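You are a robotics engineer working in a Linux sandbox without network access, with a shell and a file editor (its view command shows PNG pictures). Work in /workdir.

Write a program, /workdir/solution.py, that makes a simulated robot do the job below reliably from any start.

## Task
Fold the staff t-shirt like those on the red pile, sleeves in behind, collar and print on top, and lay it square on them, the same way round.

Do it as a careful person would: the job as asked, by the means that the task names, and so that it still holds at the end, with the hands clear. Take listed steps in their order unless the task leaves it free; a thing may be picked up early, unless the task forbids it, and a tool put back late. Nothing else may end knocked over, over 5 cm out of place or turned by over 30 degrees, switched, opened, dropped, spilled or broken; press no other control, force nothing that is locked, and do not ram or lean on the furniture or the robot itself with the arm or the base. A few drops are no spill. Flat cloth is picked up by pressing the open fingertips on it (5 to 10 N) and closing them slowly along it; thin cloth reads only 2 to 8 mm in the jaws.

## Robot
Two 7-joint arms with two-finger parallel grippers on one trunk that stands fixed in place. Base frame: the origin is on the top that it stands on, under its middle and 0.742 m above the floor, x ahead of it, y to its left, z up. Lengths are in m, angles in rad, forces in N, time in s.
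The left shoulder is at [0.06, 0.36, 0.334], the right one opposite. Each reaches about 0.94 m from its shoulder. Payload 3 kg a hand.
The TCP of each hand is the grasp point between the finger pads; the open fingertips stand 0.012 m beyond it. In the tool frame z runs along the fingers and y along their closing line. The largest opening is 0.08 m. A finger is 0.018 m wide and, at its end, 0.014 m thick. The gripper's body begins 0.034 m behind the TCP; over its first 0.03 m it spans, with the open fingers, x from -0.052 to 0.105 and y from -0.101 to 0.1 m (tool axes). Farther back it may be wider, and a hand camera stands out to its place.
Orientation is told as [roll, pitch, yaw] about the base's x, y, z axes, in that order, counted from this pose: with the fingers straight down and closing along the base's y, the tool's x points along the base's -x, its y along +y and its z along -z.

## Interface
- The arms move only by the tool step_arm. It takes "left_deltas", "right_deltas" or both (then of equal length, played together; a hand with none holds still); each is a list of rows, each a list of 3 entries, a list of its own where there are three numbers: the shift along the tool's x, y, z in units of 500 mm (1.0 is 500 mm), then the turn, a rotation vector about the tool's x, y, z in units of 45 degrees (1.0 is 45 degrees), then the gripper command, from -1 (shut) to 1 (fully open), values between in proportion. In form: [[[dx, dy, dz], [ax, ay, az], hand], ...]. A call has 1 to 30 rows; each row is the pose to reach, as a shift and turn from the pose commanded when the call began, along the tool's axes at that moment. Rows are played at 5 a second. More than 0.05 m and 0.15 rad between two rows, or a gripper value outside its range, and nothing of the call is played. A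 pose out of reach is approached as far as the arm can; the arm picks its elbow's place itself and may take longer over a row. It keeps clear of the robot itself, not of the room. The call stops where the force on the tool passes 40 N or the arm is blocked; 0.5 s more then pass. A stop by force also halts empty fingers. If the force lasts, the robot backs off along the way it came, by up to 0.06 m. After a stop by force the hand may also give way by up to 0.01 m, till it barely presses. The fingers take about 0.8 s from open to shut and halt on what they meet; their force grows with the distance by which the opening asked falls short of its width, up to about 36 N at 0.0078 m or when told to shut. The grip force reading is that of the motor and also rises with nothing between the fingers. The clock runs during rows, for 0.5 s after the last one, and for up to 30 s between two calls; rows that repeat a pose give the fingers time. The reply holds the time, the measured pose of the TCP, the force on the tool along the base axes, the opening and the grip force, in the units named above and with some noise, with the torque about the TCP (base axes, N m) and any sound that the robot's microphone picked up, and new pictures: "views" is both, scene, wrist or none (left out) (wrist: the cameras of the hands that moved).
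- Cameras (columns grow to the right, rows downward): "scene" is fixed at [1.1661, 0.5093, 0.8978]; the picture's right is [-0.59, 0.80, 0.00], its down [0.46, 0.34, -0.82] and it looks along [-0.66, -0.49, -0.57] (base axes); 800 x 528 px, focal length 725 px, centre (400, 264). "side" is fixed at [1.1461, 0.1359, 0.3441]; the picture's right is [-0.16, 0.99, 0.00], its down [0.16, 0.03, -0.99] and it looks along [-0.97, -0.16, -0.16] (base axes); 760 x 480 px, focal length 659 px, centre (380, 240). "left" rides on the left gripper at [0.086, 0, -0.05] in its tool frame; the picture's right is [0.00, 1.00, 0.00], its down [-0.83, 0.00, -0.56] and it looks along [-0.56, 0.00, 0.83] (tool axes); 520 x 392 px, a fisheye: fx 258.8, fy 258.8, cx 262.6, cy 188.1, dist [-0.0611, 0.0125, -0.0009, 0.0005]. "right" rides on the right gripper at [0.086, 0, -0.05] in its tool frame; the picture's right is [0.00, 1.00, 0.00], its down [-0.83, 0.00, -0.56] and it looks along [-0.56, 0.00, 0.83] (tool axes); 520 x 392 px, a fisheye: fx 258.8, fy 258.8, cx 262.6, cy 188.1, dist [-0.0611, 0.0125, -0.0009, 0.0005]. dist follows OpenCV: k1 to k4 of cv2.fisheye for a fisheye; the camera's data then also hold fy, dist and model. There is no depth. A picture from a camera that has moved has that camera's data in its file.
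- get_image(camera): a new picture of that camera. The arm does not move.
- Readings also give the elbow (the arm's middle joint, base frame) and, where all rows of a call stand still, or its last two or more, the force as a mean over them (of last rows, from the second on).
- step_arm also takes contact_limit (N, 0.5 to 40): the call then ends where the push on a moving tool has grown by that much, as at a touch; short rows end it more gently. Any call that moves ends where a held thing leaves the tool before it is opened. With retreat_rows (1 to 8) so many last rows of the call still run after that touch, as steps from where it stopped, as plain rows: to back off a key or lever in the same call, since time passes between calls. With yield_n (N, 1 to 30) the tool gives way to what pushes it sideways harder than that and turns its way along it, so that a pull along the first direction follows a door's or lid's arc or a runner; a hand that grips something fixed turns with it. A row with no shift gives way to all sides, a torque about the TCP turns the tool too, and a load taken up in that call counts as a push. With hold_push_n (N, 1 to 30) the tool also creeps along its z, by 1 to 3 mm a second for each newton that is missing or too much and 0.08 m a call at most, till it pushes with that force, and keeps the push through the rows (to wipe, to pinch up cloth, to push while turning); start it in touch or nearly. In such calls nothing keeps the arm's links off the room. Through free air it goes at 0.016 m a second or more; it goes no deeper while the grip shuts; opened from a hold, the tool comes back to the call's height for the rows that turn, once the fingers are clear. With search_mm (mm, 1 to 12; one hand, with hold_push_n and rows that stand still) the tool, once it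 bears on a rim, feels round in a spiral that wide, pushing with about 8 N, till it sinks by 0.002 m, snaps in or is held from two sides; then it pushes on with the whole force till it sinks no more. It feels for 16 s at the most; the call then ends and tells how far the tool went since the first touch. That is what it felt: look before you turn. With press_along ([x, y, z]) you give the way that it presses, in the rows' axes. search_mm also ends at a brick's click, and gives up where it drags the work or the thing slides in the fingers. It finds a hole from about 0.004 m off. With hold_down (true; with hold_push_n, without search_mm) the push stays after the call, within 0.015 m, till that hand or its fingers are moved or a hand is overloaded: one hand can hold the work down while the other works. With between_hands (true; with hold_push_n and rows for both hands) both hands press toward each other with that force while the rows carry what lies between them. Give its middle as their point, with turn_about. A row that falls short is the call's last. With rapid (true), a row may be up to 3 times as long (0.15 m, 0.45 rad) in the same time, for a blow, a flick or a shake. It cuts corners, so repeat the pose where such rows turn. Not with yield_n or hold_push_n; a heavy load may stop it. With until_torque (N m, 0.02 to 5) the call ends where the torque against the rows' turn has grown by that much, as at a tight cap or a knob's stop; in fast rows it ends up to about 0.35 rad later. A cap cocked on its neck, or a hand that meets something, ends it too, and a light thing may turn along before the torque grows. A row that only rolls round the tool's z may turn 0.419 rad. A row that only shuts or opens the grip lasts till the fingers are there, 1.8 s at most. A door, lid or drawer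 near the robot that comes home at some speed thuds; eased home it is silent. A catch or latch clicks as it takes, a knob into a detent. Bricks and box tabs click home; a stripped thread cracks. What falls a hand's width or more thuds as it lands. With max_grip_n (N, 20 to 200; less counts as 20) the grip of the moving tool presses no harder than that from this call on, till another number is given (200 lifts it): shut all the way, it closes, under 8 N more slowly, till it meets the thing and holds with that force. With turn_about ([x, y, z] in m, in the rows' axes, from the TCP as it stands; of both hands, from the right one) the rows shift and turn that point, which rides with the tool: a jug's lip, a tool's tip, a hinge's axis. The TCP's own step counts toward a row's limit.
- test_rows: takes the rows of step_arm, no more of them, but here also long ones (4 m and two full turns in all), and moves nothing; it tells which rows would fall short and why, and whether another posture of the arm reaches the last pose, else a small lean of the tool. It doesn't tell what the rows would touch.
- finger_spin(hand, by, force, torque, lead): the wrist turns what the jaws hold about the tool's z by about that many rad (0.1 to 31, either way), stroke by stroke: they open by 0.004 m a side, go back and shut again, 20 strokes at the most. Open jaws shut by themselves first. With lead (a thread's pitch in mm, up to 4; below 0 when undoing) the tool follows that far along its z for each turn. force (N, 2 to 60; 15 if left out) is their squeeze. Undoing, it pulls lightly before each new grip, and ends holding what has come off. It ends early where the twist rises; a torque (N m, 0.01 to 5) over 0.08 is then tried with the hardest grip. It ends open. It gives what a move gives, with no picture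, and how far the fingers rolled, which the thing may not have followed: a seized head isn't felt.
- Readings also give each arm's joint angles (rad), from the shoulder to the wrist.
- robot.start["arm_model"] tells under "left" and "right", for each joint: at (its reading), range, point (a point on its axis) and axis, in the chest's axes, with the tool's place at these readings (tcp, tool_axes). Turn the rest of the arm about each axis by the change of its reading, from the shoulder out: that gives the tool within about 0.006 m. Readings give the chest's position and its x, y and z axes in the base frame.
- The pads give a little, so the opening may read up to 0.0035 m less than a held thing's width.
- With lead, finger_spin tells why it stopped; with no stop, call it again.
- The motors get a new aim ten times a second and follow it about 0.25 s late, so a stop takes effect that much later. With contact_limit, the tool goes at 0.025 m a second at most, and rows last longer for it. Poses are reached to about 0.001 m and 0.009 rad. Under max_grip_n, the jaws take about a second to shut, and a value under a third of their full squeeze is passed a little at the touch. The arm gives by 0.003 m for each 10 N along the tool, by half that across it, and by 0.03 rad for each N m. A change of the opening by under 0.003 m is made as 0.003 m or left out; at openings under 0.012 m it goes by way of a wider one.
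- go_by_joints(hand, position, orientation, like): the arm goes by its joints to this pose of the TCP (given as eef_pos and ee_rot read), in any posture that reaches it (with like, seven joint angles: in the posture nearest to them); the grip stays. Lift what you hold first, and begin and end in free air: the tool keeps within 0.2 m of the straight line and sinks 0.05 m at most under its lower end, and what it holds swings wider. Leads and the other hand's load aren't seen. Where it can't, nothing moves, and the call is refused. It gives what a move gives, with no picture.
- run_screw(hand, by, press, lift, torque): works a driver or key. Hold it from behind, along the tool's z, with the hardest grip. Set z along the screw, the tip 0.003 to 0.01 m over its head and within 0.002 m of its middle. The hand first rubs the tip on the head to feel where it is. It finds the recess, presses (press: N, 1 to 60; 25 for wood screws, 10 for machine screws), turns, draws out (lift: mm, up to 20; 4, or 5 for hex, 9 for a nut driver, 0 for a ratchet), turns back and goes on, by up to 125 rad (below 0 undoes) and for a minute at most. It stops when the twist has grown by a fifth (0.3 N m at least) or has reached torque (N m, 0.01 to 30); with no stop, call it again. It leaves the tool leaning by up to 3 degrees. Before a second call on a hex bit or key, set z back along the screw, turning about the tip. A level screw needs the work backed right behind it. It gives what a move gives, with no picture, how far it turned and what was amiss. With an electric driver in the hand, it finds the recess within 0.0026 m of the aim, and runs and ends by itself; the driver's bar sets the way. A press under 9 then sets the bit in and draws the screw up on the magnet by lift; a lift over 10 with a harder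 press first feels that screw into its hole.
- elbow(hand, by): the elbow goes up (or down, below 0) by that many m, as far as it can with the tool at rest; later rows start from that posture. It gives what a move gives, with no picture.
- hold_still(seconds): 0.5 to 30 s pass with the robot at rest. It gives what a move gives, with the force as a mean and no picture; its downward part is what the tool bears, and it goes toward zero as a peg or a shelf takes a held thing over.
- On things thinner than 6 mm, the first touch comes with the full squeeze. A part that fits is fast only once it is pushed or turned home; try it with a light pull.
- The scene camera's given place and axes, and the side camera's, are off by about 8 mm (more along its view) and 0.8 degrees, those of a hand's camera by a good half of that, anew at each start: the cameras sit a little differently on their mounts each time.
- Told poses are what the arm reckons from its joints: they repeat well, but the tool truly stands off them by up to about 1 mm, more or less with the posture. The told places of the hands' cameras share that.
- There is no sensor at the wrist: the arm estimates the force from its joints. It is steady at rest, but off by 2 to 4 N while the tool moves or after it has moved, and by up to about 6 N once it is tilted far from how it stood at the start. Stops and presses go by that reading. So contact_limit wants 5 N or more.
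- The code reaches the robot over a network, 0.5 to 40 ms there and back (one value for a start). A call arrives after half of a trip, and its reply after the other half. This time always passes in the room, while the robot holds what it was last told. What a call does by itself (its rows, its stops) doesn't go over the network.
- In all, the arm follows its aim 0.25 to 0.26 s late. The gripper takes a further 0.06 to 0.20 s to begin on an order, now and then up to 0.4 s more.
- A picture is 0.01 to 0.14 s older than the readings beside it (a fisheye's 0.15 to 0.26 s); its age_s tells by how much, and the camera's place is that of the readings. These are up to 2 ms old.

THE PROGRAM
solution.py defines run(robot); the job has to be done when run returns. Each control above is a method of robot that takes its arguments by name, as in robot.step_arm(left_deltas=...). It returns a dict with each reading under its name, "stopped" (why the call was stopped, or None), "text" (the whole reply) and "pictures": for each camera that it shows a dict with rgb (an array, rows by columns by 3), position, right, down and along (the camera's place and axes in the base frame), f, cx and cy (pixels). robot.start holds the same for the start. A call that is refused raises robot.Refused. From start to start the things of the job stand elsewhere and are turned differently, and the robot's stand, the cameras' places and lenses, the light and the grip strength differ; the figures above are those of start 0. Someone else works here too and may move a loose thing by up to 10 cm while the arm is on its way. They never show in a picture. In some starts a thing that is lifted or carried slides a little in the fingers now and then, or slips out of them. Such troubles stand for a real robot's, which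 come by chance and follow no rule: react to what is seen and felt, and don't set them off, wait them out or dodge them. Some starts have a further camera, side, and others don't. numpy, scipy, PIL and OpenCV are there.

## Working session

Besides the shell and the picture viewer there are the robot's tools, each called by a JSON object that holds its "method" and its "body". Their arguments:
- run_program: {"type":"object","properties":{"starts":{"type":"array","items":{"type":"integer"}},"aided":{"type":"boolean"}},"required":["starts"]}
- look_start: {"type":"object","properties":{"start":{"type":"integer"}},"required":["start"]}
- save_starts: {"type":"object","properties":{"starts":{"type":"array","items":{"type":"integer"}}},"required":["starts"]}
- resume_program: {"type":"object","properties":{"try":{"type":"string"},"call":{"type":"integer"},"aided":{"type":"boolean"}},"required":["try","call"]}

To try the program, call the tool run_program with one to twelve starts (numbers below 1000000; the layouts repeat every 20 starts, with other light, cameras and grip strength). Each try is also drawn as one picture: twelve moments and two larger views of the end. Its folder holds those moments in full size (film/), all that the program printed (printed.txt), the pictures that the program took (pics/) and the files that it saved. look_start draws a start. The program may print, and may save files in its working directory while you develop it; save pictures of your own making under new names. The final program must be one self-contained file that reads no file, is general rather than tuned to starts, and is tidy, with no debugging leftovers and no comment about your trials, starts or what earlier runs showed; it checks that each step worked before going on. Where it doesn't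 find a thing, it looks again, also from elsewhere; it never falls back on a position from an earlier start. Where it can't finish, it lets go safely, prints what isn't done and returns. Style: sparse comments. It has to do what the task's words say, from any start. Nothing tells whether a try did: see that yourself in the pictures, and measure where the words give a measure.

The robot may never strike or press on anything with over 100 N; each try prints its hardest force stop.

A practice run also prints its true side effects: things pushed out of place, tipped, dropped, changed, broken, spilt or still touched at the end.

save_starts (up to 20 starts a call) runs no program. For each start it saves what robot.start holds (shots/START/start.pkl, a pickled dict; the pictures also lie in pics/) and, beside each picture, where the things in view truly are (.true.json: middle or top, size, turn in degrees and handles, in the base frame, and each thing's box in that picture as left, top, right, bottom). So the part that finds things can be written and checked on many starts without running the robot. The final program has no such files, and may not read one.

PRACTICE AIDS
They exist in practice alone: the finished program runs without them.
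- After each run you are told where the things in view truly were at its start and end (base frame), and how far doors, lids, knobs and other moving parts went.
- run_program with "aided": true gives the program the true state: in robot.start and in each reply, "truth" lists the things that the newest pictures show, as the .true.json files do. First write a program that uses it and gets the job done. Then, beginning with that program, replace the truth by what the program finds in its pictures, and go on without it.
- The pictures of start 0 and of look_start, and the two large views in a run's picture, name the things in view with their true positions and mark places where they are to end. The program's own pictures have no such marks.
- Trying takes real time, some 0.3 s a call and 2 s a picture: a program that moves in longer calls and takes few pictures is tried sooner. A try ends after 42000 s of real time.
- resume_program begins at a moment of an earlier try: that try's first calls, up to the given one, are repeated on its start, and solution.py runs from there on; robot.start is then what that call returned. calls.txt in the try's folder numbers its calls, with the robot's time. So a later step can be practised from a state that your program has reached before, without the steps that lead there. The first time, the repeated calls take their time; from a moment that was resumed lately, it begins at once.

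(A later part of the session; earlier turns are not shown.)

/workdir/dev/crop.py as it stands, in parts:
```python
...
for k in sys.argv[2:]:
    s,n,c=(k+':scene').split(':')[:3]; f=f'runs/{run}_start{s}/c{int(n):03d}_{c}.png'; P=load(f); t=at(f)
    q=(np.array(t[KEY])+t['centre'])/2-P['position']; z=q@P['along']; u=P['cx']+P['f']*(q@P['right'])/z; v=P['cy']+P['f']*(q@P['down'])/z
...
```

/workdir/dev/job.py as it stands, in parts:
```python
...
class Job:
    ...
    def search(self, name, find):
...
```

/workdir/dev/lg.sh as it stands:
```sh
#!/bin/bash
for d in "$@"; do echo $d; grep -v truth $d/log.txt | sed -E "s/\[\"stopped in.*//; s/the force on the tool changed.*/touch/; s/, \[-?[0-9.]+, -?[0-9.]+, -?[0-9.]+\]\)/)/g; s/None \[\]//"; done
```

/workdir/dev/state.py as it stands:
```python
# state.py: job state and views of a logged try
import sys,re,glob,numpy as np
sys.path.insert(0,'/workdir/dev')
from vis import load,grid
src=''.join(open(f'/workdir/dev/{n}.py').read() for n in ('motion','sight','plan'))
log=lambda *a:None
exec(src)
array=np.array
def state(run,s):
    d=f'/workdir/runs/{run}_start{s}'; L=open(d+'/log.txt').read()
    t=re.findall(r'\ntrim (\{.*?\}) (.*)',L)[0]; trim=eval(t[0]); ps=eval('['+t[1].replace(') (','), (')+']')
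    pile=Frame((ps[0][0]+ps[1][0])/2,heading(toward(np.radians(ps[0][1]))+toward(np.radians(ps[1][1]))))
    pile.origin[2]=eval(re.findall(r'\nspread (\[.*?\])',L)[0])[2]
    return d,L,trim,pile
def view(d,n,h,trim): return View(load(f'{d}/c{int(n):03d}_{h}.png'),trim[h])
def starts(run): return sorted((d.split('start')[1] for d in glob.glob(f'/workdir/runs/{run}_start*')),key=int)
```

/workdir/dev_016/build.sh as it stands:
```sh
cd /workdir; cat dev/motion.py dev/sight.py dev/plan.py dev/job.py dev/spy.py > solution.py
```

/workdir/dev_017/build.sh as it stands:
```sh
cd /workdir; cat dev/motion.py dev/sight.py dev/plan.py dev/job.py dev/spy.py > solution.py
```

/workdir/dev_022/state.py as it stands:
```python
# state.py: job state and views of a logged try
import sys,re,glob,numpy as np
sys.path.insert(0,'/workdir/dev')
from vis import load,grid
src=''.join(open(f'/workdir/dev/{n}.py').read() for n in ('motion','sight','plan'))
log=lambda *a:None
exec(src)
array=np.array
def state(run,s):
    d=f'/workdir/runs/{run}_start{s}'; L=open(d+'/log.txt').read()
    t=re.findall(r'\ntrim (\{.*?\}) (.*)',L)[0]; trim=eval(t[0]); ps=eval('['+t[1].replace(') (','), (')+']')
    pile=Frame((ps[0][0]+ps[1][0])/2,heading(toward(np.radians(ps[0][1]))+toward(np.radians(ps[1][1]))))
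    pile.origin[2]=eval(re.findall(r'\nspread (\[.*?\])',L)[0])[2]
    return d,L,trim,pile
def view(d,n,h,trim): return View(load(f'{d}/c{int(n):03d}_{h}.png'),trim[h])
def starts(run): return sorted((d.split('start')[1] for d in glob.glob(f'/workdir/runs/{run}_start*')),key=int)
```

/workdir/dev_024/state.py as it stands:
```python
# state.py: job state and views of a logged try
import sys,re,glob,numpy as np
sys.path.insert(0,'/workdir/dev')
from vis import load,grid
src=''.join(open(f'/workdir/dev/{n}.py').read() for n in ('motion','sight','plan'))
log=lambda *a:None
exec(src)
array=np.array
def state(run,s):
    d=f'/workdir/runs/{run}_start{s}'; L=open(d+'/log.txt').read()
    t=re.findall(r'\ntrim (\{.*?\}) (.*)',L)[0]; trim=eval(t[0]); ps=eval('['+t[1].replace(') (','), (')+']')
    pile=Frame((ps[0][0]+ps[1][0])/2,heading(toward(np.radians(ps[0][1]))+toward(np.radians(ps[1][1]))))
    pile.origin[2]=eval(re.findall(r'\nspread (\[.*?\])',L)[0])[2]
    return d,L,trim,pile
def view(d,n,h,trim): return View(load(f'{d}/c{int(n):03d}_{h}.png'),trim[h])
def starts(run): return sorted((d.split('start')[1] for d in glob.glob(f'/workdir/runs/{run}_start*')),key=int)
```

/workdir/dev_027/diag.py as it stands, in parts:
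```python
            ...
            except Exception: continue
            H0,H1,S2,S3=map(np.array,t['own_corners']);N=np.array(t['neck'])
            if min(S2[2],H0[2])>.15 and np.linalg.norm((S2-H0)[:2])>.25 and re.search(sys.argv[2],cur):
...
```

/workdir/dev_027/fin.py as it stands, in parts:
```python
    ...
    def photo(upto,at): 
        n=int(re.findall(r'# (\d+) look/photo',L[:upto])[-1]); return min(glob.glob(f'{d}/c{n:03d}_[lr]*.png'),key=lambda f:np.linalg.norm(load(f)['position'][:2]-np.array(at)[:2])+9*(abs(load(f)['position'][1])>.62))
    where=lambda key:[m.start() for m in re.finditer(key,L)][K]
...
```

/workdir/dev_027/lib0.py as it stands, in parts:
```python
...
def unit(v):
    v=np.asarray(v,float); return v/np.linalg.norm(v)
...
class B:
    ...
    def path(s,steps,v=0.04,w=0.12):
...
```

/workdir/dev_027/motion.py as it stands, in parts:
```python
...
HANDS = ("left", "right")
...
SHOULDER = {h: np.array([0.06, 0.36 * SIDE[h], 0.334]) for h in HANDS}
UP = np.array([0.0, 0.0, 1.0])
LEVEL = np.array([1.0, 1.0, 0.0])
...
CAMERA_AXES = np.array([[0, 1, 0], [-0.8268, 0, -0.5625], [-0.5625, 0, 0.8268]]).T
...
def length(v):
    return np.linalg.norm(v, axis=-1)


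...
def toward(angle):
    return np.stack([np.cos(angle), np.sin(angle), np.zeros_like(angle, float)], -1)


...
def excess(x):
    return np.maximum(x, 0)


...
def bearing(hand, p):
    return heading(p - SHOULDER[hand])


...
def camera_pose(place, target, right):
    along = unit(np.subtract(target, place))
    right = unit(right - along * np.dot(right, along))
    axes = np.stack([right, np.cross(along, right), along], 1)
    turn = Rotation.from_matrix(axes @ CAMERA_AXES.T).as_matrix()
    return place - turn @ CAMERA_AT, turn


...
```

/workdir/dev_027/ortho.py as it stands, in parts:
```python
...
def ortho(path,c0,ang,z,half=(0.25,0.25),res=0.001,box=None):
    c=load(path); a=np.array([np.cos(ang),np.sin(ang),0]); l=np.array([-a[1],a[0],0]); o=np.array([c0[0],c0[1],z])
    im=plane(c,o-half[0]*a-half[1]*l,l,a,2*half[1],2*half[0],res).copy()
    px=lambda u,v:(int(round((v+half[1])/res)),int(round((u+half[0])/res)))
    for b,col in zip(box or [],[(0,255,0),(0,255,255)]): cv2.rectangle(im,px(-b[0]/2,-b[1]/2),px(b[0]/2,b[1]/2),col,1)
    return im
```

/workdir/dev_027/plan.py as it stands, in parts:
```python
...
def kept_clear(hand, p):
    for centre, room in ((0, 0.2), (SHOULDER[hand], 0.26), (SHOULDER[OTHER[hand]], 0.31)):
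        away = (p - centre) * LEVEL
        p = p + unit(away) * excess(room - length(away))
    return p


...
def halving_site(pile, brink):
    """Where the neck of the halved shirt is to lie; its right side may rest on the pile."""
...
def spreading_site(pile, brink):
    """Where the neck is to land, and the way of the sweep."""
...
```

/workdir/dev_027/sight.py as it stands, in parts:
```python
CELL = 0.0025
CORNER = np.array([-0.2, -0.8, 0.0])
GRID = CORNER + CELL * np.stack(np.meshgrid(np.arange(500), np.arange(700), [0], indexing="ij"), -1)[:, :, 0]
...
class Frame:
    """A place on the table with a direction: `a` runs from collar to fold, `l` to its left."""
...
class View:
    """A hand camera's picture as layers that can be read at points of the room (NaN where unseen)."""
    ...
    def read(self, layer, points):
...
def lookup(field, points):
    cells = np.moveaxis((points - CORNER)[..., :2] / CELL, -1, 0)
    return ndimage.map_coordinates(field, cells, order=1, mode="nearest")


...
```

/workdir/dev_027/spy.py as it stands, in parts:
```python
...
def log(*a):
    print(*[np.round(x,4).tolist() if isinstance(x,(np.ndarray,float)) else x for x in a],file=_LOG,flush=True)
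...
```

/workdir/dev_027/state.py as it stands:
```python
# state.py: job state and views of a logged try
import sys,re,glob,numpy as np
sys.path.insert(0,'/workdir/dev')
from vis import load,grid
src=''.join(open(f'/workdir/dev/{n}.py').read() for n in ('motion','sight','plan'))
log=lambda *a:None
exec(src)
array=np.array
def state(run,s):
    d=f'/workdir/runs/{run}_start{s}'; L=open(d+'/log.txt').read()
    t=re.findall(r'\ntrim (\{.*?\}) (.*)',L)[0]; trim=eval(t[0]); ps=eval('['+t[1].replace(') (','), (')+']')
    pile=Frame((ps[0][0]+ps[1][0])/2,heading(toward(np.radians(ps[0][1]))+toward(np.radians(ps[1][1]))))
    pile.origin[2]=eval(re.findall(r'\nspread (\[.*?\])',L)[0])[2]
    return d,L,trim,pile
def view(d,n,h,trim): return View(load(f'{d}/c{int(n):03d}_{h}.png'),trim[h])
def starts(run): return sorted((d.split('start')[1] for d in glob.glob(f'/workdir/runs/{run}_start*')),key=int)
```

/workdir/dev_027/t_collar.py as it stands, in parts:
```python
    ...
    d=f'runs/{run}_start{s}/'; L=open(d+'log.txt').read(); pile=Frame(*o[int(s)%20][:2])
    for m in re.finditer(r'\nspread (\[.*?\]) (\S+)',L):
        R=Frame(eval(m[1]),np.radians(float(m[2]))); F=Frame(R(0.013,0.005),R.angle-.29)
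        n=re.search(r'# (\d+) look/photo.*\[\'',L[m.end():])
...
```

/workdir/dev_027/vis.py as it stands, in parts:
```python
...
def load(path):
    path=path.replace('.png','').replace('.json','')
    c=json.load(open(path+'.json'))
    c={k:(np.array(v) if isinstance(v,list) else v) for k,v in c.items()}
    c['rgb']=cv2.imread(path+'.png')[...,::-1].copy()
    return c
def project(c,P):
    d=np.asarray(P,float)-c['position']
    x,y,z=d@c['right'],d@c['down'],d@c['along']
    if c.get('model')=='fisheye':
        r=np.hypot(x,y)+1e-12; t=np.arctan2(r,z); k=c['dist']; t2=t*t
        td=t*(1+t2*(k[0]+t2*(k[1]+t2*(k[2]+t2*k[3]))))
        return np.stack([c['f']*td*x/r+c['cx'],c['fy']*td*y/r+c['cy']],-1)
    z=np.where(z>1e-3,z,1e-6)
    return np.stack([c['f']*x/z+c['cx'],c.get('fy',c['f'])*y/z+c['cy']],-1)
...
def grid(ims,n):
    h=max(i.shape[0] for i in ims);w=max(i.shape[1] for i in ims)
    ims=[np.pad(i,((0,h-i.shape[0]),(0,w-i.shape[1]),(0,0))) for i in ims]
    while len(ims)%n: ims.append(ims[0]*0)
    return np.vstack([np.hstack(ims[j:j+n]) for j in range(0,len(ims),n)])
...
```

View /workdir/v/a.jpg

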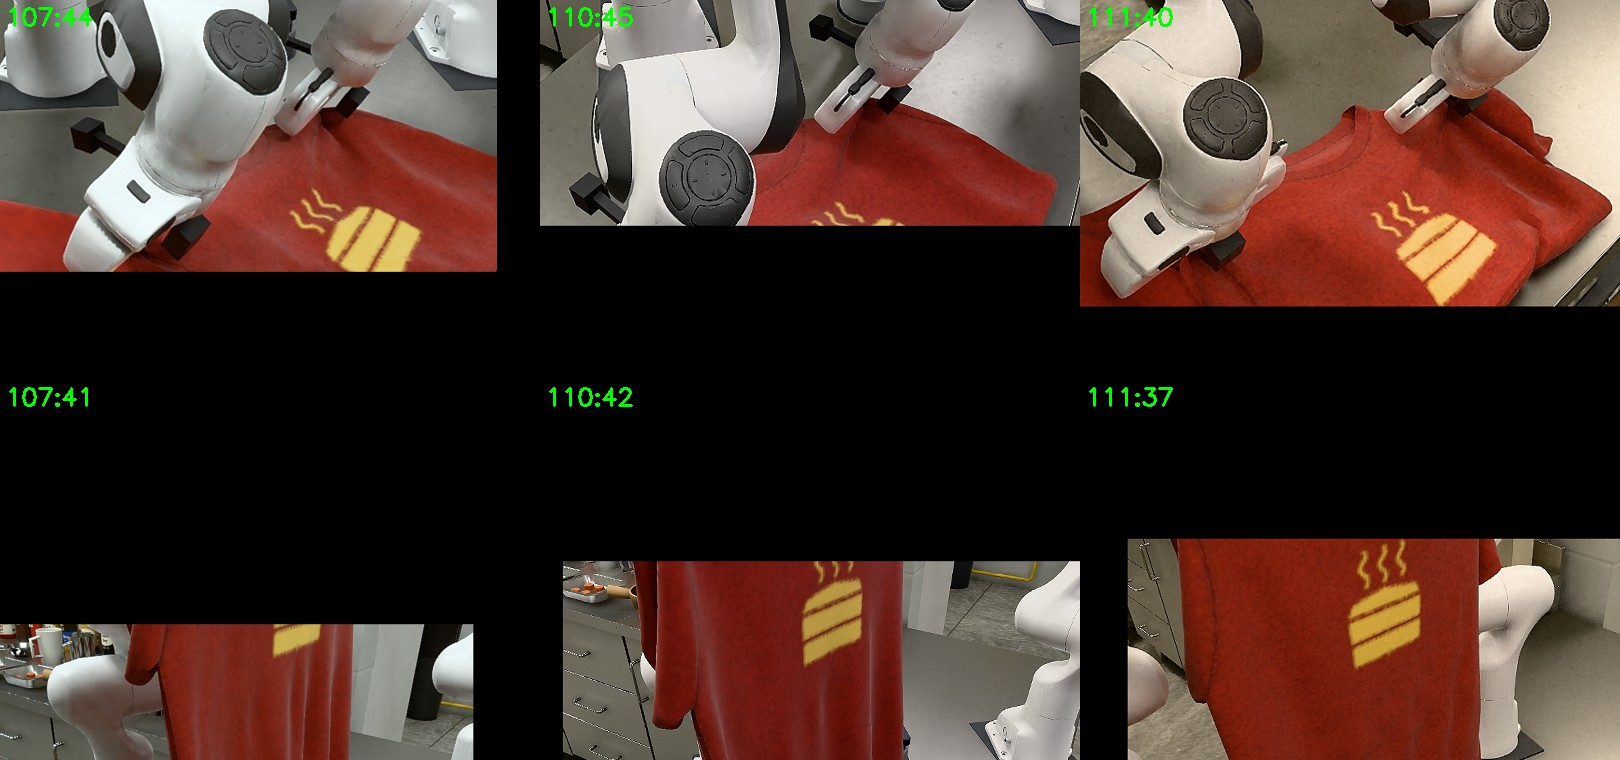

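```bash
cd /workdir && cat > dev/sho.py <<'E'
# sho.py run:start ... : left shoulder before/after the release with the pinch marked
import sys,re,glob; sys.path.insert(0,'dev')
from vis import *; from ortho import ortho; from pick import *
ims=[]
for rs in sys.argv[1:]:
    run,s=rs.split(':'); d=f'runs/{run}_start{s}'; L=open(d+'/log.txt').read()
    m=re.search(r'\nspread (\[.*?\]) (\S+)',L); o=np.array(eval(m[1])); a=np.radians(float(m[2])); R=L[m.end():]
    A=np.array([np.cos(a),np.sin(a),0]); l=np.array([-A[1],A[0],0]); c=o+.13*A+.15*l; res=.0014
    P=eval(re.search(r'\npinch (\{.*?\})',R)[1])['left']
    for k,n in enumerate(re.findall(r'# (\d+) look/photo',R)[:2]):
        fs=glob.glob(f'{d}/c{int(n):03d}_[lr]*.png'); f=min(fs,key=lambda f:np.linalg.norm(load(f)['position'][:2]-o[:2]))
        im=ortho(f,c,a,o[2]+.004,(.2,.16),res)
        px=lambda p:(int(((np.array(p)-c)@l+.16)/res),int(((np.array(p)-c)@A+.2)/res))
        if k:
            y=np.array([-np.sin(P[1]+P[2]),np.cos(P[1]+P[2]),0]); cv2.line(im,px(P[0]-.032*y),px(P[0]+.032*y),(255,255,255),1)
            cv2.circle(im,px(at(f)['own_corners'][2]),3,(0,255,255),-1)
        else: cv2.putText(im,s,(5,25),0,.7,(0,255,0),2)
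        ims.append(im)
cv2.imwrite('v/a.jpg',grid(ims,8)[...,::-1],[1,92])
E
python3 dev/sho.py 028:107 028:110 028:125 027:65 028:105 027:68 028:104 028:97 028:111 028:118 027:67 027:70; grep -h '^sleeve' runs/028_start{107,110,125,105,104,97,111,118}/log.txt
```

```text
sleeve 0.2405 0.0022 0.2942
sleeve 0.232 0.0015 0.2866
sleeve 0.2366 -0.0028 0.2897
sleeve 0.2447 0.0039 0.2968
sleeve 0.2505 0.0019 0.3062
sleeve 0.2663 -0.0138 0.3089
sleeve 0.2339 -0.0369 0.2693
sleeve 0.2391 -0.0092 0.2927
```

View /workdir/v/a.jpg

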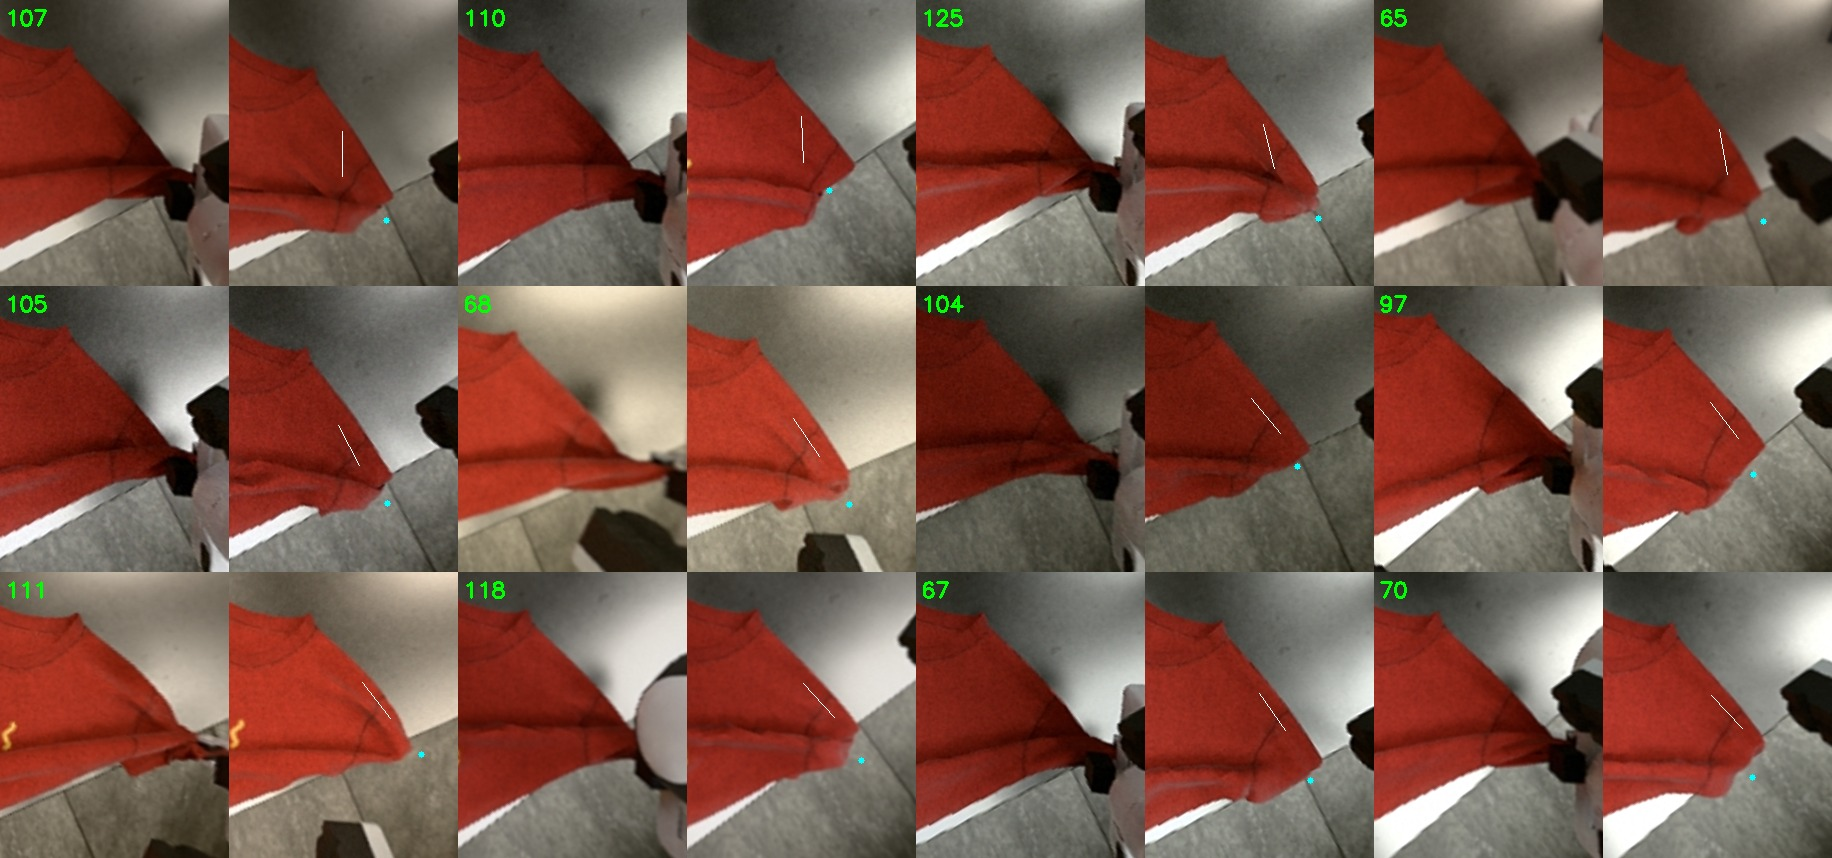

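```bash
cd /workdir && cat > dev/t_cover.py <<'E'
# margin (cm) of key points to the blind zone in the collar looks / half look / final look
import sys; sys.path.insert(0,'/workdir/dev')
from state import *
def margin(v,pts,z):
    seen=~np.isnan(v.read('cloth',GRID+z*UP)); D=(ndimage.distance_transform_edt(seen)-ndimage.distance_transform_edt(~seen))*CELL
    return ' '.join('%3.0f'%x for x in 100*lookup(D,np.array(pts)))
for run in sys.argv[1:]:
  for s in starts(run):
    try: d,L,trim,pile=state(run,s)
    except Exception: continue
    def V(k,at):
        n=re.findall(r'# (\d+) look/photo',L[:k])[-1]
        vs=[(h,view(d,n,h,trim)) for h in HANDS if glob.glob(f'{d}/c{int(n):03d}_{h}.png')]
        return min(vs,key=lambda v:length((v[1].position-at)*LEVEL))
    out=[]
    for m in list(re.finditer(r'\nneck (\[.*?\]) (\S+)',L))[:2]:
        f=Frame(eval(m[1]),np.radians(float(m[2]))); h,v=V(m.start(),f.origin)
        out+=[h[0],margin(v,[f(.07,.22),f(.07,-.22)],0),'|']
    m=re.search(r'\ncrease (\[.*?\]) (\S+)',L)
    if m:
        f=Frame(eval(m[1]),np.radians(float(m[2])+float(re.search(r'\nhalve \[.*?\] (\S+)',L)[1]))); h,v=V(m.start(),f(.17))
        out+=[h[0],margin(v,[f(-.02,.08),f(.36,.16),f(.3,-.06),f(.3,.06)],0.01)]
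    print(run,s,*out)
E
python3 dev/t_cover.py 027 028
```

```text
027 61 r   3   4 | l  10  24 | l  16  11  11   9
027 62 r   1  14 | r  -1  15 | r  13   0   5   8
027 63 r   4   4 | l   9  25 | l  19  16   7  11
027 65 r   1  17 | r  -0  16 |
027 67 r   1  16 | r  -1  15 | r  16   2   5  11
027 68 r   3   4 | l  10  25 | l  18  15   6  11
027 69 r   1   5 | l   8  25 | l  12   3   6   8
027 70 r   1  14 | r  -0  14 | r  12  -0   4   9
027 75 r   4   4 | l  12  25 | l  22  20   4  13
027 77 r   8  20 | r   6  20 | r  13   4   7   7
027 78 r   8   8 | r  10  14 | r  17   7   9  10
027 117 r   7  21 | r   5  21 | r  15   3   7   7
028 97 r   1  12 | r   1  13 | r  14  -1   4   9
028 100 r  11   2 | l  11  25 | l  25  26   5  17
028 104 r   1  13 | r   0  13 | r  14  -1   4   9
028 105 r   1  15 | r   1  16 | r  15  -0   4  10
028 106 r   3   5 |
028 107 r   1  17 | r  -1  17 | r  15  -2   5   7
028 110 r  -2  17 | r  -1  17 | r  15  -1   6   5
028 111 r   9   5 | l  14  24 | l  21  18   6  12
028 112 r   2  17 | r  -0  17 | r  13   3   7   7
028 118 r  10   3 | r   3  11 | l  24  24   6  18
028 125 r  -0  15 | r  -1  16 | r  14   1   5  11
```

```bash
cd /workdir && cat > dev/t_cover2.py <<'E'
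import sys,pickle,os; sys.path.insert(0,'/workdir/dev')
from state import *
G=pickle.load(open('/workdir/dev/geo.pkl','rb'))
if not os.path.exists('/tmp/sites.pkl'):
    pickle.dump({s:[(f.origin,f.angle) for p,b in [(Frame(po,pa),Frame(bo,ba))] for f in (spreading_site(p,b),halving_site(p,b),p)] for s,(po,pa,bo,ba) in G.items()},open('/tmp/sites.pkl','wb'))
S=pickle.load(open('/tmp/sites.pkl','rb'))
v=View(load('/workdir/runs/028_start107/c001_right.png'))
def overhead(hand,target,height,yaw=None,k=.12):
    ahead = toward(bearing(hand, target) if yaw is None else yaw)
    reach = (target - SHOULDER[hand]) * LEVEL
    place = kept_clear(hand, target + height * UP - unit(reach) * excess(length(reach) - 0.56))
    p, turn = camera_pose(place, target + k * height * ahead, np.cross(UP, ahead))
    v.position=place; v.axes=turn@CAMERA_AXES
def margin(pts,z=0):
    seen=~np.isnan(v.read('cloth',GRID[::2,::2]+z*UP)); D=(ndimage.distance_transform_edt(seen)-ndimage.distance_transform_edt(~seen))*CELL*2
    return ' '.join('%2.0f'%x for x in 100*lookup(D,CORNER+(np.array(pts)-CORNER)/2))
for s in '20 41 42 44 45 26 27 48 49 30 38 59'.split():
    run,half,pile=(Frame(*x) for x in S[s]); site=Frame(run(.013,.005),run.angle-.33); out=[]
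    for k,H,tw in ((.12,.46,0),(.22,.48,.6)):
        for h in HANDS:
            t=site(0.03,-0.01); b=bearing(h,t); overhead(h,t,H,b+np.clip(site.angle-b,-tw,tw),k)
            out+=[h[0],margin([site(.04,.21),site(.04,-.23),site(-.06,0)])]
        t=half(.18,.07) if tw else half(.17,.03); h=min(HANDS,key=lambda h:abs(length((t-SHOULDER[h])*LEVEL)-.4)); overhead(h,t,H,None,k)
        out+=['half',h[0],margin([half(-.02,.08),half(.37,.16),half(.3,-.06)])]
        overhead('right',pile.origin,.5,None,k); out+=['pile',margin(pile([-.18,-.18,.18,.18],[-.14,.14,.14,-.14]),.05),'||']
    print(s,*out)
E
python3 dev/t_cover2.py
```

```text
20 l 11 23 25 r 10  9 20 half l 25 25  6 pile 12 21  3  4 || l 23 23 19 r 12  8 26 half l 23 27  9 pile  6 15  4  9 ||
41 l 12 23 25 r  8  9 19 half l 16 12 10 pile 10 23 12 12 || l 23 24 19 r 11  8 26 half l 12 14 11 pile  4 24 12 18 ||
42 l 18 -1 24 r  0 16 22 half r 14 -1  6 pile 18 10 17  6 || l 25 17 19 r 14 23 20 half r  8  6 11 pile 23  4 23  6 ||
44 l 16 -0 24 r  1 16 22 half r 14 -2  5 pile 18 10 17  7 || l 23 15 19 r 15 23 20 half r  8  6 12 pile 23  4 22  7 ||
45 l 16  0 24 r -1 18 23 half r 15  2  6 pile 22 10 13 10 || l 22 14 19 r 17 25 19 half r  9  9 15 pile 24  3 18 10 ||
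26 l 11 23 25 r 12  9 22 half l 19 18  7 pile 10 26  9 10 || l 23 23 19 r 13  9 26 half l 16 19 13 pile  4 21 10 15 ||
27 l 16  1 24 r -1 18 23 half r 16  2  6 pile 13 12 22  2 || l 23 15 19 r 17 25 20 half r  9  9 15 pile 18  6 24  3 ||
48 l 11 23 25 r  8  9 19 half r 20 10 11 pile 13 19  1  3 || l 23 23 19 r 10  7 26 half l 21 25 10 pile  7 13  3  8 ||
49 l 11 23 25 r  8  9 18 half l 14  3  8 pile 10 24 10 11 || l 23 23 19 r 10  7 26 half l  9  7 10 pile  4 22 11 16 ||
30 l 18 -1 24 r  0 16 22 half r 14 -1  5 pile 22 10 14 10 || l 25 17 19 r 14 23 20 half r  8  6 12 pile 25  3 19 10 ||
38 l 26  8 25 r  6 13 20 half r 19  8  9 pile 26 10  9  9 || l 23 23 19 r 10 17 22 half l 23 27 10 pile 20  4 15  9 ||
59 l  9 25 25 r  9  9 20 half l 13  2  7 pile 10 24 10 11 || l 23 23 19 r 12  8 26 half l  8  6 10 pile  3 22 10 16 ||
```

```bash
cd /workdir && wc -l dev/*.py solution.py && cat dev/build.sh
```

```text
    12 dev/crop.py
    14 dev/diag.py
    11 dev/drift.py
    14 dev/e1.py
    21 dev/e2.py
    40 dev/e3.py
    99 dev/e4.py
    22 dev/e5.py
   237 dev/e6.py
    25 dev/e7.py
    24 dev/e8.py
    15 dev/e9.py
    14 dev/end.py
    66 dev/fake.py
    21 dev/fin.py
    11 dev/gap.py
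    26 dev/hem.py
     9 dev/hooks.py
    16 dev/jl.py
   503 dev/job.py
    11 dev/jq.py
    16 dev/lay.py
     7 dev/laypics.py
   109 dev/lib0.py
    10 dev/mont.py
   165 dev/motion.py
     8 dev/ortho.py
    24 dev/patch.py
    21 dev/pick.py
    16 dev/pin.py
   139 dev/plan.py
    15 dev/rec.py
    16 dev/resume.py
    19 dev/sho.py
    13 dev/side.py
   234 dev/sight.py
    19 dev/spr.py
    33 dev/spy.py
    16 dev/st.py
    16 dev/state.py
    11 dev/t_brink.py
    22 dev/t_collar.py
    23 dev/t_cover.py
    26 dev/t_cover2.py
    26 dev/t_e8.py
    11 dev/t_low.py
    12 dev/t_margin.py
    19 dev/t_plan.py
    14 dev/t_probe.py
    10 dev/t_rot.py
    16 dev/t_shift.py
     7 dev/t_site.py
    22 dev/t_stroke.py
    19 dev/t_survey.py
    16 dev/tilt.py
    15 dev/tops.py
    11 dev/tr.py
    35 dev/vis.py
    13 dev/zoom.py
  1083 solution.py
  3518 total
cd /workdir; cat dev/motion.py dev/sight.py dev/plan.py dev/job.py dev/hooks.py dev/spy.py > solution.py
```

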